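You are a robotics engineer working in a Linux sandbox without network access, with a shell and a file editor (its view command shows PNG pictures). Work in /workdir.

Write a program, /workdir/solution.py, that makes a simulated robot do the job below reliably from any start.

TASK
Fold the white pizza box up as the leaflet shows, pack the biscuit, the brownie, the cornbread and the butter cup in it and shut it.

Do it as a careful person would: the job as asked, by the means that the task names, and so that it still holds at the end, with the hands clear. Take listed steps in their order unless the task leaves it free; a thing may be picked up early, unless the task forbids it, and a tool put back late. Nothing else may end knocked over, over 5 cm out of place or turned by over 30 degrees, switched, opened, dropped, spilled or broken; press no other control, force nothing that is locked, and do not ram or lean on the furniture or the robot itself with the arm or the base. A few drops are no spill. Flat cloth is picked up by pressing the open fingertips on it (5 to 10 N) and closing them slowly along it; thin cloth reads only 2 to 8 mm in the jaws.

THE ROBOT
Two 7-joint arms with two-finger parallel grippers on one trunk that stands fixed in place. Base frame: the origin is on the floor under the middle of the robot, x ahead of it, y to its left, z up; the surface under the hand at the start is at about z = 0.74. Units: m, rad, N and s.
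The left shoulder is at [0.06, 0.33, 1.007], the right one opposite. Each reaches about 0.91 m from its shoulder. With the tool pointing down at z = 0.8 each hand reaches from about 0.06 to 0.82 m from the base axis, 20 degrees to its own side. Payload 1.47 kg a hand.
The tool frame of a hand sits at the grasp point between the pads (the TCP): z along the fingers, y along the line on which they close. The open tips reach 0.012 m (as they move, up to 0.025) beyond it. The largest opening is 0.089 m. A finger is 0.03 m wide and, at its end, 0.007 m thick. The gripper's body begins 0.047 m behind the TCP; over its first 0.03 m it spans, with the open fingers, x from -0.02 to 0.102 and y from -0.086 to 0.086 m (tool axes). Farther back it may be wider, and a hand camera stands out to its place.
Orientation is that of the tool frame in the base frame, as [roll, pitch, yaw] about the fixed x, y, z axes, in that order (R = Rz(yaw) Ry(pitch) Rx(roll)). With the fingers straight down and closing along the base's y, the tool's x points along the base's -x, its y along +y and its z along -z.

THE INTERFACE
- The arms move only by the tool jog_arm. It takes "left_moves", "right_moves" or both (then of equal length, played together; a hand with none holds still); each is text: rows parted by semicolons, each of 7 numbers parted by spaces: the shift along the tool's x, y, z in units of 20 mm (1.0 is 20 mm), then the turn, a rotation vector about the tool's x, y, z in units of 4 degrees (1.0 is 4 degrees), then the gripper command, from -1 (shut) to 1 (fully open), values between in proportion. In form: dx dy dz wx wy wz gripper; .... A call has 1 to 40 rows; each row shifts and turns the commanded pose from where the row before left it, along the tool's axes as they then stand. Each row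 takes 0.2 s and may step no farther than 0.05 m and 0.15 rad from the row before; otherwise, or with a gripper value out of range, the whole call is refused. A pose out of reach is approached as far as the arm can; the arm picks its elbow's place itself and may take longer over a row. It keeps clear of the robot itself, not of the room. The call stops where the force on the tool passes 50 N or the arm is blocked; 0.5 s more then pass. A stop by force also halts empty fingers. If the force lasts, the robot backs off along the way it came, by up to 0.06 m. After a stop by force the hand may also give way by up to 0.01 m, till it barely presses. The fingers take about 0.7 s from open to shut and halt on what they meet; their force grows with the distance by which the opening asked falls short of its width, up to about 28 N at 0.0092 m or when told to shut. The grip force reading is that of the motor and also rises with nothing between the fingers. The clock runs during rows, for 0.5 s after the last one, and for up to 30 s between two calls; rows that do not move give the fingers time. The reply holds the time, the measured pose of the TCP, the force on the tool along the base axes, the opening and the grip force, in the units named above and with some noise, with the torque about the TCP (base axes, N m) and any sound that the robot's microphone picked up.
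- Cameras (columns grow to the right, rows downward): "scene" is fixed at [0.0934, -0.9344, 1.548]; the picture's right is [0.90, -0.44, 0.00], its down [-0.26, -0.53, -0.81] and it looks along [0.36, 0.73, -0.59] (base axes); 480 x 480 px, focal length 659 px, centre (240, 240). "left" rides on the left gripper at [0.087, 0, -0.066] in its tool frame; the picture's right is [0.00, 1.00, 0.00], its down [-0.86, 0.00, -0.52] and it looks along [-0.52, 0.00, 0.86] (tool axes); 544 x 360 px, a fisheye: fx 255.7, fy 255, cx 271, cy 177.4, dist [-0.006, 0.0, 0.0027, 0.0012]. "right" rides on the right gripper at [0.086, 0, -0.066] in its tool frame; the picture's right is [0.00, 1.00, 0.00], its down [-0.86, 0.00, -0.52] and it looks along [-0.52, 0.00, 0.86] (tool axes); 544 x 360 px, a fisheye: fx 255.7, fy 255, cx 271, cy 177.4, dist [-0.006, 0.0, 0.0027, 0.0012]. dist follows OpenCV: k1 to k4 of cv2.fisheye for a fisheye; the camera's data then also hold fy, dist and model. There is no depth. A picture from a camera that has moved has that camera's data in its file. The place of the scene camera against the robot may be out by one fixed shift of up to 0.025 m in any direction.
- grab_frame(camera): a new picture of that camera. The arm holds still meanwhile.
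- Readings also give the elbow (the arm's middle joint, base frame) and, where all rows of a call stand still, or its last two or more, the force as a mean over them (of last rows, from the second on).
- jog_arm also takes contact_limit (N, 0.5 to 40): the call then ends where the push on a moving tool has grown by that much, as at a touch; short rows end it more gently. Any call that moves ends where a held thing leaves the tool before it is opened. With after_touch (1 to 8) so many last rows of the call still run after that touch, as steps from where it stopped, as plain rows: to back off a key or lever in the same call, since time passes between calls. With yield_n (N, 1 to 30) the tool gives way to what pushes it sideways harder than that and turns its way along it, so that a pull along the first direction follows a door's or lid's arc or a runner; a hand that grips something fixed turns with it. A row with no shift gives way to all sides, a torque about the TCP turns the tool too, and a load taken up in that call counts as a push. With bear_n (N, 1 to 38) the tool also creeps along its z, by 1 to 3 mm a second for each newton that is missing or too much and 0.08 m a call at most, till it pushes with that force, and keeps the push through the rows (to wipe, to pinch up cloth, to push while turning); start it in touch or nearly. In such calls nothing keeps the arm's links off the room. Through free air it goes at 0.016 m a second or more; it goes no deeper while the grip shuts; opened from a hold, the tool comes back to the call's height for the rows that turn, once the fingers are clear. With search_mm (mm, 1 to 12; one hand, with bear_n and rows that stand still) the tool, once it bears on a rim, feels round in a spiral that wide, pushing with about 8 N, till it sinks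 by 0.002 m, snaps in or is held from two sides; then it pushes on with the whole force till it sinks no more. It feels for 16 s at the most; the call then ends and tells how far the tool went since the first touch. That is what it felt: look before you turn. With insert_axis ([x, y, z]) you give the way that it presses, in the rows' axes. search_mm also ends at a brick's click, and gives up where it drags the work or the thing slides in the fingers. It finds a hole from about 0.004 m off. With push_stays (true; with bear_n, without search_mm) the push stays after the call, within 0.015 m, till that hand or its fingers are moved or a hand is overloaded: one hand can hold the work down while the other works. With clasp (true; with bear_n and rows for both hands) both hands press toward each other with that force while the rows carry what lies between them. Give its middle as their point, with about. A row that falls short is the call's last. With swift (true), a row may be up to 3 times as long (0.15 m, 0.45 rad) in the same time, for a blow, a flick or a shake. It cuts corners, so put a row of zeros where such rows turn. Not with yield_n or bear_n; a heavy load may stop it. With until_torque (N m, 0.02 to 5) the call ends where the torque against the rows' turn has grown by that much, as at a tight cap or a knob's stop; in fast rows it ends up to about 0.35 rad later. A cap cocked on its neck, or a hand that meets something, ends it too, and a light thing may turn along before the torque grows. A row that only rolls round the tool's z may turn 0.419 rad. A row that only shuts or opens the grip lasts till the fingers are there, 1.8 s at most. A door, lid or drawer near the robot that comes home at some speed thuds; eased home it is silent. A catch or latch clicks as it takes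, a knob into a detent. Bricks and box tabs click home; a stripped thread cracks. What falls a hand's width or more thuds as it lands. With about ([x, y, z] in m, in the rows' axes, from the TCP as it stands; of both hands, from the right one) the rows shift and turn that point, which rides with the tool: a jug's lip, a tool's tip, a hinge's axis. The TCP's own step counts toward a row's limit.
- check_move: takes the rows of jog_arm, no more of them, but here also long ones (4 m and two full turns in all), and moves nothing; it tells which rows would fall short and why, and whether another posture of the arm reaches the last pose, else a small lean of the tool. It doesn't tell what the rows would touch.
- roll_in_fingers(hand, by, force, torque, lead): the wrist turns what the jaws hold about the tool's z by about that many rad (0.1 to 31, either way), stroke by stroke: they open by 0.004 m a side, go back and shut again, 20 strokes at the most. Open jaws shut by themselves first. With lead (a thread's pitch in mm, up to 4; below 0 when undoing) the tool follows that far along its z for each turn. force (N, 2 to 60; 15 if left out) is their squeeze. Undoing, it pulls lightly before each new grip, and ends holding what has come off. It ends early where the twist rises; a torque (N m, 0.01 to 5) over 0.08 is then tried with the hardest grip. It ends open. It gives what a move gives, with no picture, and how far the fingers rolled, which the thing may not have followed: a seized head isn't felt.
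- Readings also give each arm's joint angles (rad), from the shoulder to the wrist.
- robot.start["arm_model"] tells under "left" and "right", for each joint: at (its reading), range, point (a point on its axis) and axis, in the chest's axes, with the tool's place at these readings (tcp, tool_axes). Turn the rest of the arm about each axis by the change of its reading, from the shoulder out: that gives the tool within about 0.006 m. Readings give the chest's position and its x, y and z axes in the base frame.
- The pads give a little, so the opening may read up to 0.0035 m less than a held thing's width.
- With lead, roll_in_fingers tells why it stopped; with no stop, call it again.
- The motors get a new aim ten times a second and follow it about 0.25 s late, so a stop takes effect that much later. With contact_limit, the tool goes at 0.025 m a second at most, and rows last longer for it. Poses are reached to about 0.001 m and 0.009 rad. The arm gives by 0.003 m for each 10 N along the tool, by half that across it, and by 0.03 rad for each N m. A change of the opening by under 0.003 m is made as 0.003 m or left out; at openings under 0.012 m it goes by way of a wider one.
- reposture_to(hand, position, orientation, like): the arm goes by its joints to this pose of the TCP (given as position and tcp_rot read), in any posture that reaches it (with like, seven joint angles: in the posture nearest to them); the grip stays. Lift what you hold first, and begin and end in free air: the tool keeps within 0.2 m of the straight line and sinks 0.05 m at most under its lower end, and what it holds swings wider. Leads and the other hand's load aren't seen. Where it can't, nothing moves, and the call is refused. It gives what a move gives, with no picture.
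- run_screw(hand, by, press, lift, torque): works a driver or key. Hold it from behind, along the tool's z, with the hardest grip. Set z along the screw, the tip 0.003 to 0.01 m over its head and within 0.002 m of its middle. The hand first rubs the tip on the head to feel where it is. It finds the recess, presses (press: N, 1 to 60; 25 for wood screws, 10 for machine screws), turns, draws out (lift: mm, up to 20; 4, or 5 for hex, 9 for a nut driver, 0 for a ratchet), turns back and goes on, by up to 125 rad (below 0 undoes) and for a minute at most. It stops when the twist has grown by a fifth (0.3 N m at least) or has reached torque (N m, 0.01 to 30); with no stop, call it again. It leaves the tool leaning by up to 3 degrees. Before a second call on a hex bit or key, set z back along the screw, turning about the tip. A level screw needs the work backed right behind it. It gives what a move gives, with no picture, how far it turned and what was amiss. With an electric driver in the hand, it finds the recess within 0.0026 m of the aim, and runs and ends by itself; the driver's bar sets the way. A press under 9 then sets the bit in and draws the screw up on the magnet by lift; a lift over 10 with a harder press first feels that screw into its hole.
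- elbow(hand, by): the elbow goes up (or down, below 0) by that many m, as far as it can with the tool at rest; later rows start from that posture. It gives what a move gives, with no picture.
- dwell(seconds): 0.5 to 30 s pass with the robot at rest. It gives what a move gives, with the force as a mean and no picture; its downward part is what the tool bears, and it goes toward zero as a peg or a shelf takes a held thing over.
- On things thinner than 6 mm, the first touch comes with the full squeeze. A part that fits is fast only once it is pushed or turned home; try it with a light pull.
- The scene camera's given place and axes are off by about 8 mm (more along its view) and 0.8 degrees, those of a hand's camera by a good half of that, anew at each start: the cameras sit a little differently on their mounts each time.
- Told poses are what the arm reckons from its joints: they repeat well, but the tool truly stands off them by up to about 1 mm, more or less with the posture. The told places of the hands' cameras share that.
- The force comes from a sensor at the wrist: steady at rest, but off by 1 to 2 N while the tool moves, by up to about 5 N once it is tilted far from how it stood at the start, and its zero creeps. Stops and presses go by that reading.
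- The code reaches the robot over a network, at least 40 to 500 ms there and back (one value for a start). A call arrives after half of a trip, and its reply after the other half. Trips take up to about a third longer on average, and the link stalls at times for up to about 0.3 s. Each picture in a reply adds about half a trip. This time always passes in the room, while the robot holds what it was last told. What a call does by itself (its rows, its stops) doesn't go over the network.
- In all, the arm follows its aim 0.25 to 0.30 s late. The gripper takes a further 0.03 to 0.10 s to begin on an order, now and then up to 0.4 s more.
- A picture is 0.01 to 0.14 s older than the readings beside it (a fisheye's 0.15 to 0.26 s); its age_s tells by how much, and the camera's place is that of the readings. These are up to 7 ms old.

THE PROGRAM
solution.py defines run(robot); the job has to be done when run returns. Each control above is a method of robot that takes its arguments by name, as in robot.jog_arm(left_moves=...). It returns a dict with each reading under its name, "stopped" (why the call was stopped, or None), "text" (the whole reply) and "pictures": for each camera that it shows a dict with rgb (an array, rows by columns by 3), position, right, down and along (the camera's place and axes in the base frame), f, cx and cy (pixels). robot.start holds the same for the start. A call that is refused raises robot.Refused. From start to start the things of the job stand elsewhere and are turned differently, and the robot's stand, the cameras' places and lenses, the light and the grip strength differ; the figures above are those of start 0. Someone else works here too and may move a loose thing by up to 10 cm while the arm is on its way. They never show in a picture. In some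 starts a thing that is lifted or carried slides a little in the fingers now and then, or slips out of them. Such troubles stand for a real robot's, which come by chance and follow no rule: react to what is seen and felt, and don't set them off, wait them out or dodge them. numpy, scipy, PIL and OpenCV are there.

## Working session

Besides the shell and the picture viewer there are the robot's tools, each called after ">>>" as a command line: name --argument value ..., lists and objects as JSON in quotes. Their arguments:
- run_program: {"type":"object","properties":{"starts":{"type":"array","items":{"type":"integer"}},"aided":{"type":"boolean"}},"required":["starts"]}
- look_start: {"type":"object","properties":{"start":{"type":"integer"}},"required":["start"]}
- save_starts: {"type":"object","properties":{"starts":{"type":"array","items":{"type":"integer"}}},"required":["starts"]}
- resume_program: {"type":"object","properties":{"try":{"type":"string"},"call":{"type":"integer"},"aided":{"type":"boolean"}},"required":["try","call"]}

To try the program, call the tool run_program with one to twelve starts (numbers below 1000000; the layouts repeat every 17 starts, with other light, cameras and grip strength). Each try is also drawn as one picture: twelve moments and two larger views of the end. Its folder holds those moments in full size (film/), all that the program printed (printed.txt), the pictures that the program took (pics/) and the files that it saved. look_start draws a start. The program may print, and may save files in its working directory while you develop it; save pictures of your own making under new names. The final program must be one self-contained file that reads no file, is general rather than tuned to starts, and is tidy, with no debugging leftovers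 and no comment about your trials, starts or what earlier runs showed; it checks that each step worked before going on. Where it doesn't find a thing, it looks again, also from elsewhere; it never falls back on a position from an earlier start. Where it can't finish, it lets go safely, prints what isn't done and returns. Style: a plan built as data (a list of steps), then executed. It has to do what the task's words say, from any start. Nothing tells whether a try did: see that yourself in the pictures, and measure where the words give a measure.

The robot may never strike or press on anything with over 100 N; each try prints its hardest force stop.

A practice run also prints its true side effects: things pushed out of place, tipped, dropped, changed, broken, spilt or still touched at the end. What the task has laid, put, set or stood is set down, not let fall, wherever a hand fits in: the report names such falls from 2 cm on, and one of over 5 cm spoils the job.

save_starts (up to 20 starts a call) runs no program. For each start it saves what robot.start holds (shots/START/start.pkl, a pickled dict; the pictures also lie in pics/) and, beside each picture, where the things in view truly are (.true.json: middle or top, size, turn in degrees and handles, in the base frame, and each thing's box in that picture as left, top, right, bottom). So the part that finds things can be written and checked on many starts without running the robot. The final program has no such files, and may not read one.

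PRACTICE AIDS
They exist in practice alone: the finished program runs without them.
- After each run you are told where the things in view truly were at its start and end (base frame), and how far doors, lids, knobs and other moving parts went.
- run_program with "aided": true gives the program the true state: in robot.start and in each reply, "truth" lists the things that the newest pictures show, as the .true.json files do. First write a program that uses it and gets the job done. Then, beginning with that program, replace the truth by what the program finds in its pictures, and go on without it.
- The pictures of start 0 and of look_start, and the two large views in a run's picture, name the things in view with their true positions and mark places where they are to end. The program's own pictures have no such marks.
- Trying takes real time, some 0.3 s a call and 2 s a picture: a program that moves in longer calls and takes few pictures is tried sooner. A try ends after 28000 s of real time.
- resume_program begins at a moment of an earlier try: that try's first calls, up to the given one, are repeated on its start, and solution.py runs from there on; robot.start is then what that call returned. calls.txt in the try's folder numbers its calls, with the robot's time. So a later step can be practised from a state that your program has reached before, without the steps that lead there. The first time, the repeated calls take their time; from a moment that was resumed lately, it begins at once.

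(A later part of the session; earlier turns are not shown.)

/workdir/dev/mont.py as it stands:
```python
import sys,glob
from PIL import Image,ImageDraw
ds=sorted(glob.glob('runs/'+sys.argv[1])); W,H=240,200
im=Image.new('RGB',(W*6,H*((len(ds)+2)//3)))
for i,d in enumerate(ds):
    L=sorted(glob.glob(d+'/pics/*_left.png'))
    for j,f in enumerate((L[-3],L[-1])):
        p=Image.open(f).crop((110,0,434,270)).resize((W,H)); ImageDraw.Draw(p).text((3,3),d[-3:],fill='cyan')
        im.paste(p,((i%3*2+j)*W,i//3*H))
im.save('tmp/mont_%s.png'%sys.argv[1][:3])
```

>>> run_program --starts '[44394,45298,46202,47104,48006,48895,49805,50696,51599,52501,53405,54298]'

```text
start 44394: the program ran to its end; ended at 853 s after 366 calls; force stops 0; side effects: none; picture: runs/077_start44394/film.png
truly, at the start (base frame, m): white pizza box middle [0.539, -0.199, 0.741], turned -173.0 degrees; biscuit middle [0.362, 0.042, 0.752], turned -5.0 degrees; white pizza box inside top [0.539, -0.2, 0.743], turned -173.0 degrees; brownie middle [0.566, 0.069, 0.751], turned 75.0 degrees; cornbread middle [0.655, 0.039, 0.752], turned -110.0 degrees; butter cup middle [0.784, 0.098, 0.75], turned 9.0 degrees; white pizza box right side middle [0.424, -0.213, 0.741], turned to 0.0 degrees (shut 90.0, open 0.0); white pizza box right back ear middle [0.439, -0.332, 0.741], turned to 0.0 degrees (shut 90.0, open 0.0); white pizza box back wall middle [0.554, -0.318, 0.741], turned to -0.0 degrees (shut 90.0, open 0.0); white pizza box right front ear middle [0.409, -0.092, 0.741], turned to -0.0 degrees (shut 90.0, open 0.0); white pizza box inner wall middle [0.517, -0.025, 0.741], turned to 0.0 degrees (shut 90.0, open 0.0); white pizza box front wall middle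 [0.523, -0.079, 0.741], turned to -0.0 degrees (shut 90.0, open 0.0); white pizza box left side middle [0.653, -0.184, 0.741], turned to 0.0 degrees (shut 90.0, open 0.0); white pizza box right lid wing middle [0.463, -0.449, 0.741], turned to 0.0 degrees (shut 90.0, open 0.0); white pizza box wall top middle [0.52, -0.052, 0.741], turned to -0.0 degrees (shut 90.0, open 0.0); white pizza box left back ear middle [0.668, -0.304, 0.741], turned to 0.0 degrees (shut 90.0, open 0.0)
truly, at the end (base frame, m): white pizza box inside top [0.505, -0.173, 0.743], turned -177.0 degrees; white pizza box back wall middle [0.51, -0.268, 0.766], turned to 88.1 degrees (shut 90.0, open 0.0); white pizza box lid middle [0.506, -0.178, 0.789], turned to 92.2 degrees (shut 90.0, open 0.0); white pizza box right lid wing middle [0.418, -0.179, 0.77], turned to 87.7 degrees (shut 90.0, open 0.0); white pizza box right side middle [0.414, -0.176, 0.766], turned to 89.6 degrees (shut 90.0, open 0.0); small peeled onion middle [0.529, -0.651, 0.77], turned -90.0 degrees; small jalapeno middle [0.459, -0.668, 0.764], turned -127.0 degrees; white pizza box left lid wing middle [0.593, -0.17, 0.77], turned to 87.7 degrees (shut 90.0, open 0.0); thyme bunch middle [0.387, -0.671, 0.763], turned -142.0 degrees; white pizza box left side middle [0.597, -0.166, 0.766], turned to 89.2 degrees (shut 90.0, open 0.0); white pizza box wall top middle [0.5, -0.078, 0.79], turned to 81.4 degrees (shut 90.0, open 0.0); white pizza box lid flap middle [0.501, -0.086, 0.769], turned to 87.6 degrees (shut 90.0, open 0.0); white pizza box inner wall middle [0.501, -0.081, 0.767], turned to 97.6 degrees (shut 90.0, open 0.0); small peeled onion middle [0.523, -0.717, 0.77], turned -50.0 degrees; white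 pizza box front wall middle [0.5, -0.074, 0.766], turned to 89.5 degrees (shut 90.0, open 0.0); small checkered board middle [0.453, -0.717, 0.747], turned -90.0 degrees
truly, parts that move: white pizza box right side turns from 90 (shut) to 0 (open) degrees: 0 at the start, 0 to 137.2 on the way, 89.6 at the end; white pizza box right back ear turns from 90 (shut) to 0 (open) degrees: 0 at the start, -5.6 to 160.4 on the way, 89.5 at the end; white pizza box back wall turns from 90 (shut) to 0 (open) degrees: -0 at the start, -0.1 to 90.5 on the way, 88.1 at the end; white pizza box right front ear turns from 90 (shut) to 0 (open) degrees: -0 at the start, -5.7 to 115.1 on the way, 89.6 at the end; white pizza box inner wall turns from 90 (shut) to 0 (open) degrees: 0 at the start, 0 to 109.7 on the way, 97.6 at the end; white pizza box front wall turns from 90 (shut) to 0 (open) degrees: -0 at the start, -0 to 90.6 on the way, 89.5 at the end; white pizza box left side turns from 90 (shut) to 0 (open) degrees: 0 at the start, 0 to 137 on the way, 89.2 at the end; white pizza box right lid wing turns from 90 (shut) to 0 (open) degrees: 0 at the start, 0 to 100.6 on the way, 87.7 at the end
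The box is folded, packed and shut.

start 45298: the program ran to its end; ended at 811 s after 359 calls; force stops 0; side effects: none; picture: runs/077_start45298/film.png
truly, at the start (base frame, m): white pizza box middle [0.62, -0.101, 0.741], turned -178.0 degrees; biscuit middle [0.494, 0.133, 0.752], turned 109.0 degrees; white pizza box inside top [0.62, -0.103, 0.743], turned -178.0 degrees; brownie middle [0.57, 0.14, 0.751], turned -98.0 degrees; cornbread middle [0.708, 0.151, 0.752], turned -53.0 degrees; butter cup middle [0.812, 0.116, 0.75], turned 121.0 degrees; white pizza box right side middle [0.504, -0.105, 0.741], turned to 0.0 degrees (shut 90.0, open 0.0); white pizza box right front ear middle [0.5, 0.017, 0.741], turned to -0.0 degrees (shut 90.0, open 0.0); white pizza box right back ear middle [0.508, -0.226, 0.741], turned to 0.0 degrees (shut 90.0, open 0.0); white pizza box inner wall middle [0.613, 0.074, 0.741], turned to 0.0 degrees (shut 90.0, open 0.0); sausage slice middle [0.616, 0.495, 0.745], turned 60.0 degrees; white pizza box wall top middle [0.614, 0.047, 0.741], turned to -0.0 degrees (shut 90.0, open 0.0); white pizza box front wall middle [0.615, 0.019, 0.741], turned to -0.0 degrees (shut 90.0, open 0.0); white pizza box back wall middle [0.624, -0.222, 0.741], turned to -0.0 degrees (shut 90.0, open 0.0); white pizza box right lid wing middle [0.522, -0.344, 0.741], turned to 0.0 degrees (shut 90.0, open 0.0); sausage slice middle [0.616, 0.575, 0.745], turned 10.0 degrees
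truly, at the end (base frame, m): white pizza box inside top [0.577, -0.102, 0.743], turned 175.0 degrees; thyme bunch middle [0.487, -0.621, 0.763], turned -142.0 degrees; white pizza box back wall middle [0.569, -0.197, 0.766], turned to 90.1 degrees (shut 90.0, open 0.0); small jalapeno middle [0.559, -0.618, 0.764], turned -127.0 degrees; small peeled onion middle [0.629, -0.601, 0.77], turned -90.0 degrees; white pizza box right lid wing middle [0.49, -0.095, 0.77], turned to 87.7 degrees (shut 90.0, open 0.0); white pizza box lid middle [0.577, -0.105, 0.789], turned to 90.3 degrees (shut 90.0, open 0.0); small checkered board middle [0.553, -0.667, 0.747], turned -90.0 degrees; white pizza box right side middle [0.486, -0.092, 0.766], turned to 89.4 degrees (shut 90.0, open 0.0); scallion bunch middle [0.487, -0.715, 0.764], turned -128.0 degrees; small peeled onion middle [0.623, -0.667, 0.77], turned -50.0 degrees; small jalapeno middle [0.554, -0.716, 0.764], turned 37.0 degrees
truly, parts that move: white pizza box right side turns from 90 (shut) to 0 (open) degrees: 0 at the start, 0 to 135.2 on the way, 89.4 at the end; white pizza box right front ear turns from 90 (shut) to 0 (open) degrees: -0 at the start, -1.8 to 111.9 on the way, 89.6 at the end; white pizza box right back ear turns from 90 (shut) to 0 (open) degrees: 0 at the start, -1.8 to 159.9 on the way, 90.6 at the end; white pizza box inner wall turns from 90 (shut) to 0 (open) degrees: 0 at the start, 0 to 107.7 on the way, 97.5 at the end; white pizza box wall top turns from 90 (shut) to 0 (open) degrees: -0 at the start, -0 to 97.5 on the way, 81.5 at the end; white pizza box front wall turns from 90 (shut) to 0 (open) degrees: -0 at the start, -0 to 90.6 on the way, 89.5 at the end; white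 pizza box back wall turns from 90 (shut) to 0 (open) degrees: -0 at the start, -0.1 to 90.5 on the way, 90.1 at the end; white pizza box right lid wing turns from 90 (shut) to 0 (open) degrees: 0 at the start, 0 to 102.1 on the way, 87.7 at the end
The box is folded, packed and shut.

start 46202: the program ran to its end; ended at 816 s after 363 calls; force stops 0; side effects: none; picture: runs/077_start46202/film.png
truly, at the start (base frame, m): white pizza box middle [0.615, -0.146, 0.741], turned 166.0 degrees; biscuit middle [0.527, 0.085, 0.752], turned 82.0 degrees; white pizza box inside top [0.615, -0.148, 0.743], turned 166.0 degrees; brownie middle [0.62, 0.09, 0.751], turned -99.0 degrees; cornbread middle [0.716, 0.095, 0.752], turned -80.0 degrees; butter cup middle [0.791, 0.078, 0.75], turned -4.0 degrees; white pizza box right back ear middle [0.474, -0.235, 0.741], turned to 0.0 degrees (shut 90.0, open 0.0); white pizza box right side middle [0.503, -0.118, 0.741], turned to 0.0 degrees (shut 90.0, open 0.0); white pizza box right lid wing middle [0.455, -0.353, 0.741], turned to 0.0 degrees (shut 90.0, open 0.0); white pizza box right front ear middle [0.532, 0.001, 0.741], turned to -0.0 degrees (shut 90.0, open 0.0); white pizza box back wall middle [0.586, -0.263, 0.741], turned to 0.0 degrees (shut 90.0, open 0.0); white pizza box lid middle [0.558, -0.375, 0.741], turned to 0.0 degrees (shut 90.0, open 0.0); white pizza box inner wall middle [0.657, 0.024, 0.742], turned to 0.0 degrees (shut 90.0, open 0.0); white pizza box wall top middle [0.651, -0.002, 0.742], turned to 0.0 degrees (shut 90.0, open 0.0); white pizza box front wall middle [0.644, -0.029, 0.742], turned to 0.0 degrees (shut 90.0, open 0.0); white pizza box left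 back ear middle [0.698, -0.291, 0.741], turned to 0.0 degrees (shut 90.0, open 0.0)
truly, at the end (base frame, m): white pizza box inside top [0.602, -0.139, 0.743], turned 174.0 degrees; white pizza box back wall middle [0.592, -0.234, 0.766], turned to 89.8 degrees (shut 90.0, open 0.0); sausage slice middle [0.666, 0.445, 0.745], turned 60.0 degrees; white pizza box right lid wing middle [0.514, -0.131, 0.77], turned to 87.7 degrees (shut 90.0, open 0.0); white pizza box right side middle [0.511, -0.128, 0.766], turned to 89.4 degrees (shut 90.0, open 0.0); white pizza box lid middle [0.601, -0.143, 0.789], turned to 90.5 degrees (shut 90.0, open 0.0); sausage slice middle [0.666, 0.525, 0.745], turned 10.0 degrees; thyme bunch middle [0.537, -0.671, 0.763], turned -142.0 degrees; small jalapeno middle [0.609, -0.668, 0.764], turned -127.0 degrees; small peeled onion middle [0.679, -0.651, 0.77], turned -90.0 degrees; white pizza box left lid wing middle [0.689, -0.148, 0.77], turned to 87.7 degrees (shut 90.0, open 0.0)
truly, parts that move: white pizza box right back ear turns from 90 (shut) to 0 (open) degrees: 0 at the start, -4.3 to 159.5 on the way, 89.6 at the end; white pizza box right side turns from 90 (shut) to 0 (open) degrees: 0 at the start, 0 to 136.6 on the way, 89.4 at the end; white pizza box right lid wing turns from 90 (shut) to 0 (open) degrees: 0 at the start, 0 to 100.3 on the way, 87.7 at the end; white pizza box right front ear turns from 90 (shut) to 0 (open) degrees: -0 at the start, -4.3 to 112.5 on the way, 89.6 at the end; white pizza box back wall turns from 90 (shut) to 0 (open) degrees: 0 at the start, 0 to 90.5 on the way, 89.8 at the end; white pizza box lid turns from 90 (shut) to 0 (open) degrees: 0 at the start, -2.3 to 90.5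 on the way, 90.5 at the end; white pizza box inner wall turns from 90 (shut) to 0 (open) degrees: 0 at the start, 0 to 109.2 on the way, 97.8 at the end; white pizza box wall top turns from 90 (shut) to 0 (open) degrees: 0 at the start, 0 to 97.7 on the way, 81.3 at the end
The box is folded, packed and shut.

start 47104: the program ran to its end; ended at 841 s after 359 calls; force stops 0; side effects: none; picture: runs/077_start47104/film.png
truly, at the start (base frame, m): white pizza box middle [0.494, -0.236, 0.741], turned 158.0 degrees; biscuit middle [0.405, 0.048, 0.752], turned 52.0 degrees; white pizza box inside top [0.494, -0.238, 0.743], turned 158.0 degrees; brownie middle [0.612, 0.018, 0.751], turned -138.0 degrees; cornbread middle [0.498, 0.029, 0.752], turned 30.0 degrees; butter cup middle [0.723, -0.051, 0.75], turned -170.0 degrees; white pizza box right side middle [0.387, -0.193, 0.741], turned to 0.0 degrees (shut 90.0, open 0.0); white pizza box right back ear middle [0.343, -0.305, 0.741], turned to 0.0 degrees (shut 90.0, open 0.0); white pizza box back wall middle [0.45, -0.348, 0.741], turned to -0.0 degrees (shut 90.0, open 0.0); white pizza box right front ear middle [0.432, -0.08, 0.741], turned to -0.0 degrees (shut 90.0, open 0.0); white pizza box inner wall middle [0.559, -0.073, 0.741], turned to 0.0 degrees (shut 90.0, open 0.0); white pizza box front wall middle [0.539, -0.124, 0.741], turned to -0.0 degrees (shut 90.0, open 0.0); white pizza box right lid wing middle [0.308, -0.42, 0.741], turned to 0.0 degrees (shut 90.0, open 0.0); white pizza box wall top middle [0.549, -0.098, 0.741], turned to -0.0 degrees (shut 90.0, open 0.0); white pizza box left side middle [0.602, -0.279, 0.741], turned to 0.0 degrees (shut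 90.0, open 0.0); white pizza box lid middle [0.407, -0.456, 0.741], turned to 0.0 degrees (shut 90.0, open 0.0)
truly, at the end (base frame, m): white pizza box inside top [0.509, -0.23, 0.743], turned 173.0 degrees; white pizza box back wall middle [0.498, -0.324, 0.766], turned to 89.9 degrees (shut 90.0, open 0.0); white pizza box lid middle [0.509, -0.233, 0.789], turned to 90.3 degrees (shut 90.0, open 0.0); white pizza box right lid wing middle [0.422, -0.22, 0.77], turned to 87.7 degrees (shut 90.0, open 0.0); sausage slice middle [0.566, 0.395, 0.745], turned 60.0 degrees; white pizza box right side middle [0.418, -0.217, 0.766], turned to 89.5 degrees (shut 90.0, open 0.0); sausage slice middle [0.566, 0.475, 0.745], turned 10.0 degrees; white pizza box left lid wing middle [0.596, -0.241, 0.77], turned to 87.6 degrees (shut 90.0, open 0.0); white pizza box left side middle [0.601, -0.239, 0.766], turned to 89.1 degrees (shut 90.0, open 0.0); white pizza box wall top middle [0.521, -0.135, 0.79], turned to 81.1 degrees (shut 90.0, open 0.0); white pizza box lid flap middle [0.52, -0.143, 0.769], turned to 89.9 degrees (shut 90.0, open 0.0); white pizza box inner wall middle [0.52, -0.139, 0.767], turned to 97.9 degrees (shut 90.0, open 0.0); white pizza box front wall middle [0.521, -0.132, 0.766], turned to 89.5 degrees (shut 90.0, open 0.0); pick block middle [0.703, 0.435, 0.754], turned 0.0 degrees; thyme bunch middle [0.437, -0.721, 0.763], turned -142.0 degrees; small jalapeno middle [0.509, -0.718, 0.764], turned -127.0 degrees
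truly, parts that move: white pizza box right side turns from 90 (shut) to 0 (open) degrees: 0 at the start, 0 to 135 on the way, 89.5 at the end; white pizza box right back ear turns from 90 (shut) to 0 (open) degrees: 0 at the start, -1.4 to 159.1 on the way, 89.6 at the end; white pizza box back wall turns from 90 (shut) to 0 (open) degrees: -0 at the start, -0.1 to 90.5 on the way, 89.9 at the end; white pizza box right front ear turns from 90 (shut) to 0 (open) degrees: -0 at the start, -1.4 to 112.2 on the way, 89.6 at the end; white pizza box inner wall turns from 90 (shut) to 0 (open) degrees: 0 at the start, 0 to 109.4 on the way, 97.9 at the end; white pizza box front wall turns from 90 (shut) to 0 (open) degrees: -0 at the start, -0 to 90.7 on the way, 89.5 at the end; white pizza box right lid wing turns from 90 (shut) to 0 (open) degrees: 0 at the start, 0 to 101.5 on the way, 87.7 at the end; white pizza box wall top turns from 90 (shut) to 0 (open) degrees: -0 at the start, -0 to 97.9 on the way, 81.1 at the end
The box is folded, packed and shut.

start 48006: the program ran to its end; ended at 813 s after 357 calls; force stops 0; side effects: none; picture: runs/077_start48006/film.png
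truly, at the start (base frame, m): white pizza box middle [0.617, -0.198, 0.741], turned -173.0 degrees; biscuit middle [0.469, 0.028, 0.752], turned 31.0 degrees; white pizza box inside top [0.617, -0.2, 0.743], turned -173.0 degrees; brownie middle [0.583, 0.158, 0.751], turned 46.0 degrees; cornbread middle [0.615, 0.06, 0.752], turned -80.0 degrees; butter cup middle [0.699, 0.097, 0.75], turned 126.0 degrees; white pizza box right side middle [0.502, -0.212, 0.741], turned to 0.0 degrees (shut 90.0, open 0.0); white pizza box right front ear middle [0.487, -0.091, 0.741], turned to -0.0 degrees (shut 90.0, open 0.0); white pizza box right back ear middle [0.518, -0.332, 0.741], turned to 0.0 degrees (shut 90.0, open 0.0); white pizza box front wall middle [0.602, -0.078, 0.741], turned to -0.0 degrees (shut 90.0, open 0.0); white pizza box wall top middle [0.599, -0.051, 0.741], turned to -0.0 degrees (shut 90.0, open 0.0); white pizza box back wall middle [0.632, -0.318, 0.741], turned to -0.0 degrees (shut 90.0, open 0.0); white pizza box inner wall middle [0.595, -0.024, 0.741], turned to 0.0 degrees (shut 90.0, open 0.0); white pizza box right lid wing middle [0.542, -0.449, 0.741], turned to 0.0 degrees (shut 90.0, open 0.0)
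truly, at the end (base frame, m): white pizza box inside top [0.562, -0.203, 0.743], turned 174.0 degrees; white pizza box back wall middle [0.552, -0.298, 0.766], turned to 89.4 degrees (shut 90.0, open 0.0); white pizza box right lid wing middle [0.475, -0.194, 0.77], turned to 87.7 degrees (shut 90.0, open 0.0); white pizza box lid middle [0.562, -0.207, 0.789], turned to 90.7 degrees (shut 90.0, open 0.0); white pizza box right side middle [0.471, -0.192, 0.766], turned to 89.5 degrees (shut 90.0, open 0.0); thyme bunch middle [0.487, -0.671, 0.763], turned -142.0 degrees; white pizza box left lid wing middle [0.65, -0.214, 0.77], turned to 87.6 degrees (shut 90.0, open 0.0); white pizza box left side middle [0.654, -0.212, 0.766], turned to 89.1 degrees (shut 90.0, open 0.0); small jalapeno middle [0.559, -0.668, 0.764], turned -127.0 degrees; white pizza box wall top middle [0.573, -0.109, 0.79], turned to 81.8 degrees (shut 90.0, open 0.0); white pizza box lid flap middle [0.572, -0.116, 0.769], turned to 89.3 degrees (shut 90.0, open 0.0); small peeled onion middle [0.629, -0.651, 0.77], turned -90.0 degrees; white pizza box inner wall middle [0.572, -0.113, 0.767], turned to 97.2 degrees (shut 90.0, open 0.0); white pizza box front wall middle [0.573, -0.105, 0.766], turned to 89.5 degrees (shut 90.0, open 0.0); pick block middle [0.753, 0.485, 0.754], turned 0.0 degrees; small checkered board middle [0.553, -0.717, 0.747], turned -90.0 degrees
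truly, parts that move: white pizza box right side turns from 90 (shut) to 0 (open) degrees: 0 at the start, 0 to 135.9 on the way, 89.5 at the end; white pizza box right front ear turns from 90 (shut) to 0 (open) degrees: -0 at the start, -3 to 113.7 on the way, 89.6 at the end; white pizza box right back ear turns from 90 (shut) to 0 (open) degrees: 0 at the start, -3 to 159.8 on the way, 89.5 at the end; white pizza box front wall turns from 90 (shut) to 0 (open) degrees: -0 at the start, -0 to 90.6 on the way, 89.5 at the end; white pizza box wall top turns from 90 (shut) to 0 (open) degrees: -0 at the start, -0 to 98.1 on the way, 81.8 at the end; white pizza box back wall turns from 90 (shut) to 0 (open) degrees: -0 at the start, -2.5 to 90.5 on the way, 89.4 at the end; white pizza box inner wall turns from 90 (shut) to 0 (open) degrees: 0 at the start, 0 to 110.7 on the way, 97.2 at the end; white pizza box right lid wing turns from 90 (shut) to 0 (open) degrees: 0 at the start, -0.4 to 99.8 on the way, 87.7 at the end
The box is folded, packed and shut.

start 48895: the program ran to its end; ended at 922 s after 362 calls; force stops 0; side effects: none; picture: runs/077_start48895/film.png
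truly, at the start (base frame, m): white pizza box middle [0.481, 0.019, 0.741], turned -173.0 degrees; biscuit middle [0.331, 0.182, 0.752], turned -37.0 degrees; white pizza box inside top [0.481, 0.018, 0.743], turned -173.0 degrees; brownie middle [0.483, 0.279, 0.751], turned 165.0 degrees; cornbread middle [0.682, 0.19, 0.752], turned 49.0 degrees; butter cup middle [0.404, 0.271, 0.75], turned -17.0 degrees; white pizza box right side middle [0.366, 0.004, 0.741], turned to 0.0 degrees (shut 90.0, open 0.0); white pizza box back wall middle [0.496, -0.1, 0.741], turned to -0.0 degrees (shut 90.0, open 0.0); white pizza box left side middle [0.595, 0.034, 0.741], turned to 0.0 degrees (shut 90.0, open 0.0); white pizza box front wall middle [0.465, 0.139, 0.741], turned to -0.0 degrees (shut 90.0, open 0.0); white pizza box right back ear middle [0.382, -0.115, 0.741], turned to 0.0 degrees (shut 90.0, open 0.0); sausage slice middle [0.516, 0.595, 0.745], turned 60.0 degrees; white pizza box wall top middle [0.462, 0.166, 0.741], turned to -0.0 degrees (shut 90.0, open 0.0); white pizza box right front ear middle [0.35, 0.126, 0.741], turned to -0.0 degrees (shut 90.0, open 0.0); white pizza box left back ear middle [0.611, -0.085, 0.741], turned to 0.0 degrees (shut 90.0, open 0.0); white pizza box inner wall middle [0.458, 0.193, 0.741], turned to 0.0 degrees (shut 90.0, open 0.0)
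truly, at the end (base frame, m): white pizza box inside top [0.487, 0.026, 0.743], turned -169.0 degrees; small jalapeno middle [0.459, -0.518, 0.764], turned -127.0 degrees; thyme bunch middle [0.387, -0.521, 0.763], turned -142.0 degrees; small peeled onion middle [0.529, -0.501, 0.77], turned -90.0 degrees; small peeled onion middle [0.523, -0.567, 0.77], turned -50.0 degrees; small checkered board middle [0.453, -0.567, 0.747], turned -90.0 degrees; small jalapeno middle [0.454, -0.616, 0.764], turned 37.0 degrees; scallion bunch middle [0.387, -0.615, 0.764], turned -128.0 degrees; small peeled onion middle [0.529, -0.633, 0.77], turned -10.0 degrees; white pizza box wall top middle [0.468, 0.12, 0.79], turned to 81.4 degrees (shut 90.0, open 0.0); white pizza box front wall middle [0.467, 0.123, 0.766], turned to 89.5 degrees (shut 90.0, open 0.0); white pizza box inner wall middle [0.469, 0.116, 0.767], turned to 97.7 degrees (shut 90.0, open 0.0); white pizza box lid flap middle [0.47, 0.112, 0.769], turned to 88.0 degrees (shut 90.0, open 0.0); prep pot lid middle [0.643, -0.6, 0.756], turned -90.0 degrees; white pizza box back wall middle [0.506, -0.067, 0.766], turned to 88.4 degrees (shut 90.0, open 0.0)
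truly, parts that move: white pizza box right side turns from 90 (shut) to 0 (open) degrees: 0 at the start, 0 to 137.4 on the way, 89.2 at the end; white pizza box back wall turns from 90 (shut) to 0 (open) degrees: -0 at the start, -0.1 to 90.5 on the way, 88.4 at the end; white pizza box left side turns from 90 (shut) to 0 (open) degrees: 0 at the start, 0 to 134.8 on the way, 89.2 at the end; white pizza box front wall turns from 90 (shut) to 0 (open) degrees: -0 at the start, -0 to 90.6 on the way, 89.5 at the end; white pizza box right back ear turns from 90 (shut) to 0 (open) degrees: 0 at the start, -6.6 to 160.2 on the way, 89.5 at the end; white pizza box wall top turns from 90 (shut) to 0 (open) degrees: -0 at the start, -0 to 97.7 on the way, 81.4 at the end; white pizza box right front ear turns from 90 (shut) to 0 (open) degrees: -0 at the start, -6.6 to 113.8 on the way, 89.6 at the end; white pizza box left back ear turns from 90 (shut) to 0 (open) degrees: 0 at the start, -1.1 to 155.5 on the way, 89.5 at the end
The box is folded, packed and shut.

start 49805: the program ran to its end; ended at 951 s after 377 calls; force stops 0; side effects: none; picture: runs/077_start49805/film.png
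truly, at the start (base frame, m): white pizza box middle [0.442, -0.111, 0.741], turned 172.0 degrees; biscuit middle [0.334, 0.171, 0.752], turned 3.0 degrees; white pizza box inside top [0.442, -0.113, 0.743], turned 172.0 degrees; brownie middle [0.406, 0.145, 0.751], turned -83.0 degrees; cornbread middle [0.542, 0.133, 0.752], turned -110.0 degrees; butter cup middle [0.642, 0.151, 0.75], turned 132.0 degrees; white pizza box back wall middle [0.427, -0.231, 0.741], turned to -0.0 degrees (shut 90.0, open 0.0); white pizza box left side middle [0.557, -0.126, 0.741], turned to 0.0 degrees (shut 90.0, open 0.0); white pizza box right side middle [0.328, -0.096, 0.741], turned to 0.0 degrees (shut 90.0, open 0.0); white pizza box front wall middle [0.458, 0.009, 0.741], turned to -0.0 degrees (shut 90.0, open 0.0); white pizza box left back ear middle [0.541, -0.246, 0.741], turned to 0.0 degrees (shut 90.0, open 0.0); white pizza box wall top middle [0.462, 0.036, 0.741], turned to -0.0 degrees (shut 90.0, open 0.0); white pizza box right back ear middle [0.312, -0.215, 0.741], turned to 0.0 degrees (shut 90.0, open 0.0); white pizza box left front ear middle [0.573, -0.005, 0.741], turned to -0.0 degrees (shut 90.0, open 0.0); white pizza box right front ear middle [0.344, 0.025, 0.741], turned to -0.0 degrees (shut 90.0, open 0.0); white pizza box inner wall middle [0.465, 0.062, 0.741], turned to 0.0 degrees (shut 90.0, open 0.0)
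truly, at the end (base frame, m): white pizza box inside top [0.453, -0.06, 0.743], turned -168.0 degrees; small jalapeno middle [0.46, -0.568, 0.764], turned -127.0 degrees; small peeled onion middle [0.529, -0.551, 0.77], turned -90.0 degrees; thyme bunch middle [0.387, -0.571, 0.763], turned -142.0 degrees; sausage slice middle [0.516, 0.545, 0.745], turned 60.0 degrees; small peeled onion middle [0.523, -0.617, 0.77], turned -50.0 degrees; small checkered board middle [0.453, -0.617, 0.747], turned -90.0 degrees; white pizza box back wall middle [0.473, -0.153, 0.766], turned to 89.5 degrees (shut 90.0, open 0.0); sausage slice middle [0.516, 0.625, 0.745], turned 10.0 degrees; small jalapeno middle [0.454, -0.666, 0.764], turned 37.0 degrees; scallion bunch middle [0.387, -0.665, 0.764], turned -128.0 degrees; small peeled onion middle [0.529, -0.683, 0.77], turned -10.0 degrees; pick block middle [0.653, 0.585, 0.754], turned 0.0 degrees; white pizza box lid middle [0.454, -0.063, 0.789], turned to 90.9 degrees (shut 90.0, open 0.0); white pizza box right lid wing middle [0.368, -0.078, 0.77], turned to 87.7 degrees (shut 90.0, open 0.0); leaflet middle [0.764, -0.228, 0.873], turned -95.0 degrees
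truly, parts that move: white pizza box back wall turns from 90 (shut) to 0 (open) degrees: -0 at the start, -0.2 to 90.5 on the way, 89.5 at the end; white pizza box left side turns from 90 (shut) to 0 (open) degrees: 0 at the start, 0 to 135.4 on the way, 89.2 at the end; white pizza box right side turns from 90 (shut) to 0 (open) degrees: 0 at the start, 0 to 137 on the way, 89.6 at the end; white pizza box front wall turns from 90 (shut) to 0 (open) degrees: -0 at the start, -0 to 90.7 on the way, 89.5 at the end; white pizza box left back ear turns from 90 (shut) to 0 (open) degrees: 0 at the start, -2 to 156 on the way, 89.5 at the end; white pizza box wall top turns from 90 (shut) to 0 (open) degrees: -0 at the start, -0 to 98.3 on the way, 82.1 at the end; white pizza box right back ear turns from 90 (shut) to 0 (open) degrees: 0 at the start, -5.2 to 159 on the way, 90 at the end; white pizza box left front ear turns from 90 (shut) to 0 (open) degrees: -0 at the start, -2 to 110.1 on the way, 89.6 at the end
Could not pack the brownie: a move fell short: stopped in row 8 (right hand): the held thing left the tool; the commanded pose is now the measured one.
The box is folded, packed and shut.

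start 50696: the program ran to its end; ended at 952 s after 375 calls; force stops 0; side effects: none; picture: runs/077_start50696/film.png
truly, at the start (base frame, m): white pizza box middle [0.638, -0.263, 0.741], turned 158.0 degrees; biscuit middle [0.587, 0.02, 0.752], turned -105.0 degrees; white pizza box inside top [0.638, -0.264, 0.743], turned 158.0 degrees; brownie middle [0.509, -0.076, 0.751], turned 92.0 degrees; cornbread middle [0.69, 0.026, 0.752], turned -103.0 degrees; butter cup middle [0.823, 0.029, 0.75], turned -9.0 degrees; white pizza box right front ear middle [0.576, -0.107, 0.741], turned to -0.0 degrees (shut 90.0, open 0.0); white pizza box right back ear middle [0.487, -0.332, 0.741], turned to 0.0 degrees (shut 90.0, open 0.0); white pizza box right side middle [0.531, -0.22, 0.741], turned to 0.0 degrees (shut 90.0, open 0.0); white pizza box right lid wing middle [0.452, -0.447, 0.741], turned to 0.0 degrees (shut 90.0, open 0.0); white pizza box inner wall middle [0.703, -0.1, 0.741], turned to 0.0 degrees (shut 90.0, open 0.0); white pizza box wall top middle [0.693, -0.125, 0.741], turned to -0.0 degrees (shut 90.0, open 0.0); white pizza box back wall middle [0.594, -0.375, 0.741], turned to -0.0 degrees (shut 90.0, open 0.0); white pizza box front wall middle [0.683, -0.151, 0.741], turned to -0.0 degrees (shut 90.0, open 0.0); sausage slice middle [0.666, 0.395, 0.745], turned 60.0 degrees; white pizza box lid middle [0.551, -0.483, 0.741], turned to 0.0 degrees (shut 90.0, open 0.0)
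truly, at the end (base frame, m): white pizza box inside top [0.574, -0.211, 0.743], turned 172.0 degrees; white pizza box back wall middle [0.56, -0.306, 0.766], turned to 88.1 degrees (shut 90.0, open 0.0); white pizza box right lid wing middle [0.487, -0.2, 0.77], turned to 87.8 degrees (shut 90.0, open 0.0); white pizza box lid middle [0.573, -0.216, 0.789], turned to 92.3 degrees (shut 90.0, open 0.0); white pizza box right side middle [0.484, -0.196, 0.766], turned to 89.7 degrees (shut 90.0, open 0.0); sausage slice middle [0.666, 0.395, 0.745], turned 60.0 degrees; sausage slice middle [0.666, 0.475, 0.745], turned 10.0 degrees; white pizza box left lid wing middle [0.661, -0.226, 0.77], turned to 87.7 degrees (shut 90.0, open 0.0); white pizza box left side middle [0.665, -0.223, 0.766], turned to 89.2 degrees (shut 90.0, open 0.0); white pizza box wall top middle [0.588, -0.117, 0.79], turned to 82.2 degrees (shut 90.0, open 0.0); white pizza box lid flap middle [0.587, -0.125, 0.768], turned to 87.5 degrees (shut 90.0, open 0.0); white pizza box inner wall middle [0.587, -0.121, 0.767], turned to 96.9 degrees (shut 90.0, open 0.0); white pizza box front wall middle [0.588, -0.114, 0.766], turned to 89.5 degrees (shut 90.0, open 0.0); thyme bunch middle [0.537, -0.721, 0.763], turned -142.0 degrees
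truly, parts that move: white pizza box right front ear turns from 90 (shut) to 0 (open) degrees: -0 at the start, -3.6 to 115.3 on the way, 89.6 at the end; white pizza box right back ear turns from 90 (shut) to 0 (open) degrees: 0 at the start, -3.6 to 159.5 on the way, 89.5 at the end; white pizza box right side turns from 90 (shut) to 0 (open) degrees: 0 at the start, 0 to 136.3 on the way, 89.7 at the end; white pizza box right lid wing turns from 90 (shut) to 0 (open) degrees: 0 at the start, 0 to 99.7 on the way, 87.8 at the end; white pizza box inner wall turns from 90 (shut) to 0 (open) degrees: 0 at the start, 0 to 107.7 on the way, 96.9 at the end; white pizza box wall top turns from 90 (shut) to 0 (open) degrees: -0 at the start, -0 to 98 on the way, 82.2 at the end; white pizza box back wall turns from 90 (shut) to 0 (open) degrees: -0 at the start, -0.2 to 90.5 on the way, 88.1 at the end; white pizza box front wall turns from 90 (shut) to 0 (open) degrees: -0 at the start, -0 to 90.7 on the way, 89.5 at the end
The box is folded, packed and shut.

start 51599: the program ran to its end; ended at 951 s after 361 calls; force stops 0; side effects: none; picture: runs/077_start51599/film.png
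truly, at the start (base frame, m): white pizza box middle [0.641, -0.22, 0.741], turned -174.0 degrees; biscuit middle [0.491, 0.078, 0.752], turned -39.0 degrees; white pizza box inside top [0.641, -0.222, 0.743], turned -174.0 degrees; brownie middle [0.598, 0.11, 0.751], turned -68.0 degrees; cornbread middle [0.761, 0.054, 0.752], turned -98.0 degrees; butter cup middle [0.882, 0.089, 0.75], turned -74.0 degrees; white pizza box right back ear middle [0.538, -0.351, 0.741], turned to 0.0 degrees (shut 90.0, open 0.0); white pizza box back wall middle [0.653, -0.34, 0.741], turned to -0.0 degrees (shut 90.0, open 0.0); white pizza box right side middle [0.526, -0.232, 0.741], turned to 0.0 degrees (shut 90.0, open 0.0); white pizza box right lid wing middle [0.559, -0.469, 0.741], turned to 0.0 degrees (shut 90.0, open 0.0); white pizza box lid middle [0.664, -0.455, 0.741], turned to 0.0 degrees (shut 90.0, open 0.0); white pizza box left back ear middle [0.768, -0.329, 0.741], turned to 0.0 degrees (shut 90.0, open 0.0); white pizza box left side middle [0.756, -0.209, 0.741], turned to 0.0 degrees (shut 90.0, open 0.0); white pizza box right front ear middle [0.514, -0.11, 0.741], turned to -0.0 degrees (shut 90.0, open 0.0); white pizza box left lid wing middle [0.77, -0.448, 0.741], turned to 0.0 degrees (shut 90.0, open 0.0); white pizza box inner wall middle [0.624, -0.046, 0.741], turned to 0.0 degrees (shut 90.0, open 0.0)
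truly, at the end (base frame, m): white pizza box inside top [0.578, -0.167, 0.743], turned 174.0 degrees; white pizza box back wall middle [0.567, -0.262, 0.766], turned to 89.4 degrees (shut 90.0, open 0.0); white pizza box right lid wing middle [0.49, -0.158, 0.77], turned to 87.7 degrees (shut 90.0, open 0.0); white pizza box lid middle [0.577, -0.171, 0.789], turned to 91.2 degrees (shut 90.0, open 0.0); white pizza box right side middle [0.487, -0.155, 0.766], turned to 89.4 degrees (shut 90.0, open 0.0); thyme bunch middle [0.537, -0.671, 0.763], turned -142.0 degrees; white pizza box left lid wing middle [0.665, -0.178, 0.77], turned to 87.7 degrees (shut 90.0, open 0.0); small jalapeno middle [0.61, -0.668, 0.764], turned -127.0 degrees; white pizza box left side middle [0.669, -0.176, 0.766], turned to 89.2 degrees (shut 90.0, open 0.0); white pizza box wall top middle [0.588, -0.072, 0.79], turned to 82.8 degrees (shut 90.0, open 0.0); small peeled onion middle [0.679, -0.651, 0.77], turned -90.0 degrees; white pizza box lid flap middle [0.588, -0.08, 0.768], turned to 88.8 degrees (shut 90.0, open 0.0); white pizza box inner wall middle [0.588, -0.076, 0.767], turned to 96.3 degrees (shut 90.0, open 0.0)
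truly, parts that move: white pizza box right back ear turns from 90 (shut) to 0 (open) degrees: 0 at the start, -3 to 158.6 on the way, 89.9 at the end; white pizza box back wall turns from 90 (shut) to 0 (open) degrees: -0 at the start, -0.2 to 90.5 on the way, 89.4 at the end; white pizza box right side turns from 90 (shut) to 0 (open) degrees: 0 at the start, 0 to 136 on the way, 89.4 at the end; white pizza box right lid wing turns from 90 (shut) to 0 (open) degrees: 0 at the start, 0 to 100.1 on the way, 87.7 at the end; white pizza box lid turns from 90 (shut) to 0 (open) degrees: 0 at the start, -2.8 to 91.2 on the way, 91.2 at the end; white pizza box left back ear turns from 90 (shut) to 0 (open) degrees: 0 at the start, -2.9 to 155.1 on the way, 89.5 at the end; white pizza box left side turns from 90 (shut) to 0 (open) degrees: 0 at the start, 0 to 135.9 on the way, 89.2 at the end; white pizza box right front ear turns from 90 (shut) to 0 (open) degrees: -0 at the start, -3.1 to 114.1 on the way, 89.6 at the end
The box is folded, packed and shut.

start 52501: the program ran to its end; ended at 854 s after 369 calls; force stops 0; side effects: none; picture: runs/077_start52501/film.png
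truly, at the start (base frame, m): white pizza box middle [0.546, -0.208, 0.741], turned 159.0 degrees; biscuit middle [0.464, 0.107, 0.752], turned 69.0 degrees; white pizza box inside top [0.546, -0.209, 0.743], turned 159.0 degrees; brownie middle [0.688, 0.01, 0.751], turned -129.0 degrees; cornbread middle [0.871, 0.097, 0.752], turned 62.0 degrees; butter cup middle [0.753, 0.095, 0.75], turned -29.0 degrees; white pizza box back wall middle [0.504, -0.321, 0.741], turned to -0.0 degrees (shut 90.0, open 0.0); white pizza box right back ear middle [0.396, -0.28, 0.741], turned to 0.0 degrees (shut 90.0, open 0.0); white pizza box right side middle [0.438, -0.167, 0.741], turned to 0.0 degrees (shut 90.0, open 0.0); white pizza box lid middle [0.463, -0.429, 0.741], turned to 0.0 degrees (shut 90.0, open 0.0); white pizza box right lid wing middle [0.363, -0.395, 0.741], turned to 0.0 degrees (shut 90.0, open 0.0); white pizza box left back ear middle [0.612, -0.361, 0.741], turned to 0.0 degrees (shut 90.0, open 0.0); white pizza box left side middle [0.654, -0.248, 0.741], turned to 0.0 degrees (shut 90.0, open 0.0); white pizza box front wall middle [0.589, -0.095, 0.741], turned to -0.0 degrees (shut 90.0, open 0.0); white pizza box left lid wing middle [0.561, -0.469, 0.741], turned to 0.0 degrees (shut 90.0, open 0.0); white pizza box right front ear middle [0.481, -0.052, 0.741], turned to -0.0 degrees (shut 90.0, open 0.0)
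truly, at the end (base frame, m): white pizza box inside top [0.552, -0.185, 0.743], turned 173.0 degrees; white pizza box back wall middle [0.541, -0.279, 0.766], turned to 90.1 degrees (shut 90.0, open 0.0); white pizza box lid middle [0.552, -0.188, 0.789], turned to 90.4 degrees (shut 90.0, open 0.0); white pizza box right lid wing middle [0.465, -0.175, 0.77], turned to 87.7 degrees (shut 90.0, open 0.0); white pizza box right side middle [0.462, -0.172, 0.766], turned to 89.5 degrees (shut 90.0, open 0.0); thyme bunch middle [0.487, -0.671, 0.763], turned -142.0 degrees; white pizza box left lid wing middle [0.64, -0.196, 0.77], turned to 87.7 degrees (shut 90.0, open 0.0); white pizza box left side middle [0.644, -0.195, 0.766], turned to 89.2 degrees (shut 90.0, open 0.0); small jalapeno middle [0.559, -0.668, 0.764], turned -127.0 degrees; white pizza box wall top middle [0.564, -0.091, 0.79], turned to 81.9 degrees (shut 90.0, open 0.0); small peeled onion middle [0.629, -0.651, 0.77], turned -90.0 degrees; white pizza box lid flap middle [0.563, -0.098, 0.768], turned to 89.9 degrees (shut 90.0, open 0.0); white pizza box inner wall middle [0.564, -0.095, 0.767], turned to 97.2 degrees (shut 90.0, open 0.0); white pizza box front wall middle [0.564, -0.087, 0.766], turned to 89.5 degrees (shut 90.0, open 0.0); pick block middle [0.753, 0.485, 0.754], turned 0.0 degrees; small checkered board middle [0.553, -0.717, 0.747], turned -90.0 degrees
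truly, parts that move: white pizza box back wall turns from 90 (shut) to 0 (open) degrees: -0 at the start, -0.2 to 90.5 on the way, 90.1 at the end; white pizza box right back ear turns from 90 (shut) to 0 (open) degrees: 0 at the start, -5 to 159.4 on the way, 89.7 at the end; white pizza box right side turns from 90 (shut) to 0 (open) degrees: 0 at the start, 0 to 136.9 on the way, 89.5 at the end; white pizza box lid turns from 90 (shut) to 0 (open) degrees: 0 at the start, -2.3 to 90.4 on the way, 90.4 at the end; white pizza box right lid wing turns from 90 (shut) to 0 (open) degrees: 0 at the start, -0.2 to 99.7 on the way, 87.7 at the end; white pizza box left back ear turns from 90 (shut) to 0 (open) degrees: 0 at the start, -2.4 to 154.5 on the way, 89.7 at the end; white pizza box left side turns from 90 (shut) to 0 (open) degrees: 0 at the start, 0 to 135.6 on the way, 89.2 at the end; white pizza box front wall turns from 90 (shut) to 0 (open) degrees: -0 at the start, -0 to 90.7 on the way, 89.5 at the end
The box is folded, packed and shut.

start 53405: the program ran to its end; ended at 828 s after 364 calls; force stops 0; side effects: none; picture: runs/077_start53405/film.png
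truly, at the start (base frame, m): white pizza box middle [0.455, -0.169, 0.741], turned 156.0 degrees; biscuit middle [0.653, 0.131, 0.752], turned 86.0 degrees; white pizza box inside top [0.455, -0.17, 0.743], turned 156.0 degrees; brownie middle [0.465, 0.108, 0.751], turned -85.0 degrees; cornbread middle [0.686, 0.045, 0.752], turned -51.0 degrees; butter cup middle [0.399, 0.071, 0.75], turned 87.0 degrees; white pizza box right side middle [0.35, -0.122, 0.741], turned to 0.0 degrees (shut 90.0, open 0.0); white pizza box back wall middle [0.406, -0.279, 0.741], turned to -0.0 degrees (shut 90.0, open 0.0); sausage slice middle [0.516, 0.495, 0.745], turned 60.0 degrees; white pizza box right back ear middle [0.301, -0.232, 0.741], turned to 0.0 degrees (shut 90.0, open 0.0); white pizza box left side middle [0.561, -0.216, 0.741], turned to 0.0 degrees (shut 90.0, open 0.0); white pizza box inner wall middle [0.527, -0.009, 0.741], turned to 0.0 degrees (shut 90.0, open 0.0); white pizza box front wall middle [0.504, -0.059, 0.741], turned to -0.0 degrees (shut 90.0, open 0.0); white pizza box right front ear middle [0.4, -0.01, 0.741], turned to -0.0 degrees (shut 90.0, open 0.0); white pizza box left back ear middle [0.512, -0.326, 0.741], turned to 0.0 degrees (shut 90.0, open 0.0); white pizza box wall top middle [0.516, -0.034, 0.741], turned to -0.0 degrees (shut 90.0, open 0.0)
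truly, at the end (base frame, m): white pizza box inside top [0.509, -0.125, 0.743], turned -178.0 degrees; white pizza box back wall middle [0.512, -0.22, 0.766], turned to 90.3 degrees (shut 90.0, open 0.0); small peeled onion middle [0.529, -0.601, 0.77], turned -90.0 degrees; small jalapeno middle [0.459, -0.618, 0.764], turned -127.0 degrees; thyme bunch middle [0.387, -0.621, 0.763], turned -142.0 degrees; white pizza box lid middle [0.509, -0.128, 0.788], turned to 90.4 degrees (shut 90.0, open 0.0); white pizza box right lid wing middle [0.421, -0.128, 0.77], turned to 87.8 degrees (shut 90.0, open 0.0); white pizza box right side middle [0.417, -0.127, 0.766], turned to 89.7 degrees (shut 90.0, open 0.0); small peeled onion middle [0.523, -0.667, 0.77], turned -50.0 degrees; small checkered board middle [0.453, -0.667, 0.747], turned -90.0 degrees; small jalapeno middle [0.454, -0.716, 0.764], turned 37.0 degrees; scallion bunch middle [0.387, -0.715, 0.764], turned -128.0 degrees; white pizza box left lid wing middle [0.597, -0.122, 0.77], turned to 87.7 degrees (shut 90.0, open 0.0); white pizza box left side middle [0.601, -0.12, 0.766], turned to 89.2 degrees (shut 90.0, open 0.0); small peeled onion middle [0.529, -0.733, 0.77], turned -10.0 degrees; leaflet middle [0.797, -0.254, 0.873], turned -98.0 degrees
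truly, parts that move: white pizza box right side turns from 90 (shut) to 0 (open) degrees: 0 at the start, 0 to 136.6 on the way, 89.7 at the end; white pizza box back wall turns from 90 (shut) to 0 (open) degrees: -0 at the start, -0.1 to 90.5 on the way, 90.3 at the end; white pizza box right back ear turns from 90 (shut) to 0 (open) degrees: 0 at the start, -4.4 to 159.1 on the way, 89.8 at the end; white pizza box left side turns from 90 (shut) to 0 (open) degrees: 0 at the start, 0 to 135 on the way, 89.2 at the end; white pizza box inner wall turns from 90 (shut) to 0 (open) degrees: 0 at the start, 0 to 107.7 on the way, 97.1 at the end; white pizza box front wall turns from 90 (shut) to 0 (open) degrees: -0 at the start, -0 to 90.7 on the way, 89.5 at the end; white pizza box right front ear turns from 90 (shut) to 0 (open) degrees: -0 at the start, -4.4 to 114 on the way, 89.6 at the end; white pizza box left back ear turns from 90 (shut) to 0 (open) degrees: 0 at the start, -1.5 to 154.5 on the way, 89.8 at the end
The box is folded, packed and shut.

start 54298: the program ran to its end; ended at 842 s after 360 calls; force stops 0; side effects: none; picture: runs/077_start54298/film.png
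truly, at the start (base frame, m): white pizza box middle [0.528, -0.017, 0.741], turned 177.0 degrees; biscuit middle [0.417, 0.245, 0.752], turned -11.0 degrees; white pizza box inside top [0.528, -0.019, 0.743], turned 177.0 degrees; brownie middle [0.585, 0.233, 0.751], turned 6.0 degrees; cornbread middle [0.771, 0.185, 0.752], turned 85.0 degrees; butter cup middle [0.681, 0.189, 0.75], turned 15.0 degrees; white pizza box back wall middle [0.522, -0.138, 0.741], turned to -0.0 degrees (shut 90.0, open 0.0); white pizza box right back ear middle [0.407, -0.132, 0.741], turned to 0.0 degrees (shut 90.0, open 0.0); white pizza box right side middle [0.413, -0.012, 0.741], turned to 0.0 degrees (shut 90.0, open 0.0); white pizza box right front ear middle [0.419, 0.11, 0.741], turned to -0.0 degrees (shut 90.0, open 0.0); white pizza box left back ear middle [0.638, -0.143, 0.741], turned to 0.0 degrees (shut 90.0, open 0.0); white pizza box left side middle [0.644, -0.023, 0.741], turned to 0.0 degrees (shut 90.0, open 0.0); white pizza box inner wall middle [0.536, 0.158, 0.741], turned to 0.0 degrees (shut 90.0, open 0.0); white pizza box lid middle [0.517, -0.253, 0.741], turned to 0.0 degrees (shut 90.0, open 0.0); white pizza box wall top middle [0.535, 0.131, 0.741], turned to -0.0 degrees (shut 90.0, open 0.0); white pizza box front wall middle [0.534, 0.103, 0.741], turned to -0.0 degrees (shut 90.0, open 0.0)
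truly, at the end (base frame, m): white pizza box inside top [0.533, -0.008, 0.743], turned -175.0 degrees; thyme bunch middle [0.437, -0.521, 0.763], turned -142.0 degrees; small jalapeno middle [0.509, -0.518, 0.764], turned -127.0 degrees; small peeled onion middle [0.579, -0.501, 0.77], turned -90.0 degrees; small checkered board middle [0.503, -0.567, 0.747], turned -90.0 degrees; small peeled onion middle [0.573, -0.567, 0.77], turned -50.0 degrees; scallion bunch middle [0.437, -0.615, 0.764], turned -128.0 degrees; small jalapeno middle [0.504, -0.616, 0.764], turned 37.0 degrees; small peeled onion middle [0.579, -0.633, 0.77], turned -10.0 degrees; white pizza box wall top middle [0.525, 0.087, 0.79], turned to 81.4 degrees (shut 90.0, open 0.0); white pizza box back wall middle [0.541, -0.103, 0.766], turned to 90.2 degrees (shut 90.0, open 0.0); white pizza box front wall middle [0.525, 0.09, 0.766], turned to 89.5 degrees (shut 90.0, open 0.0); white pizza box inner wall middle [0.525, 0.083, 0.767], turned to 97.7 degrees (shut 90.0, open 0.0); white pizza box lid flap middle [0.526, 0.08, 0.769], turned to 90.1 degrees (shut 90.0, open 0.0); prep pot lid middle [0.693, -0.6, 0.756], turned -90.0 degrees
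truly, parts that move: white pizza box back wall turns from 90 (shut) to 0 (open) degrees: -0 at the start, -0 to 90.5 on the way, 90.2 at the end; white pizza box right back ear turns from 90 (shut) to 0 (open) degrees: 0 at the start, -4.7 to 160.4 on the way, 90 at the end; white pizza box right side turns from 90 (shut) to 0 (open) degrees: 0 at the start, 0 to 136.8 on the way, 89.2 at the end; white pizza box right front ear turns from 90 (shut) to 0 (open) degrees: -0 at the start, -4.7 to 113.5 on the way, 89.6 at the end; white pizza box left back ear turns from 90 (shut) to 0 (open) degrees: 0 at the start, -1.7 to 155.9 on the way, 89.9 at the end; white pizza box left side turns from 90 (shut) to 0 (open) degrees: 0 at the start, 0 to 135.2 on the way, 89.1 at the end; white pizza box inner wall turns from 90 (shut) to 0 (open) degrees: 0 at the start, 0 to 107.8 on the way, 97.7 at the end; white pizza box lid turns from 90 (shut) to 0 (open) degrees: 0 at the start, -2.7 to 90.1 on the way, 90.1 at the end
The box is folded, packed and shut.
```

```bash
cd /workdir && cmp solution.py tmp/final_v4.py && echo same && ls runs | tail -15 && python3 dev/mont.py "077*"; ls -la tmp/mont_077.png
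```

```text
same
074_start20299
075_start29
076_start29
077_start44394
077_start45298
077_start46202
077_start47104
077_start48006
077_start48895
077_start49805
077_start50696
077_start51599
077_start52501
077_start53405
077_start54298
-rw-r--r-- 1 agent agent 1518038 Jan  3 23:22 tmp/mont_077.png
```

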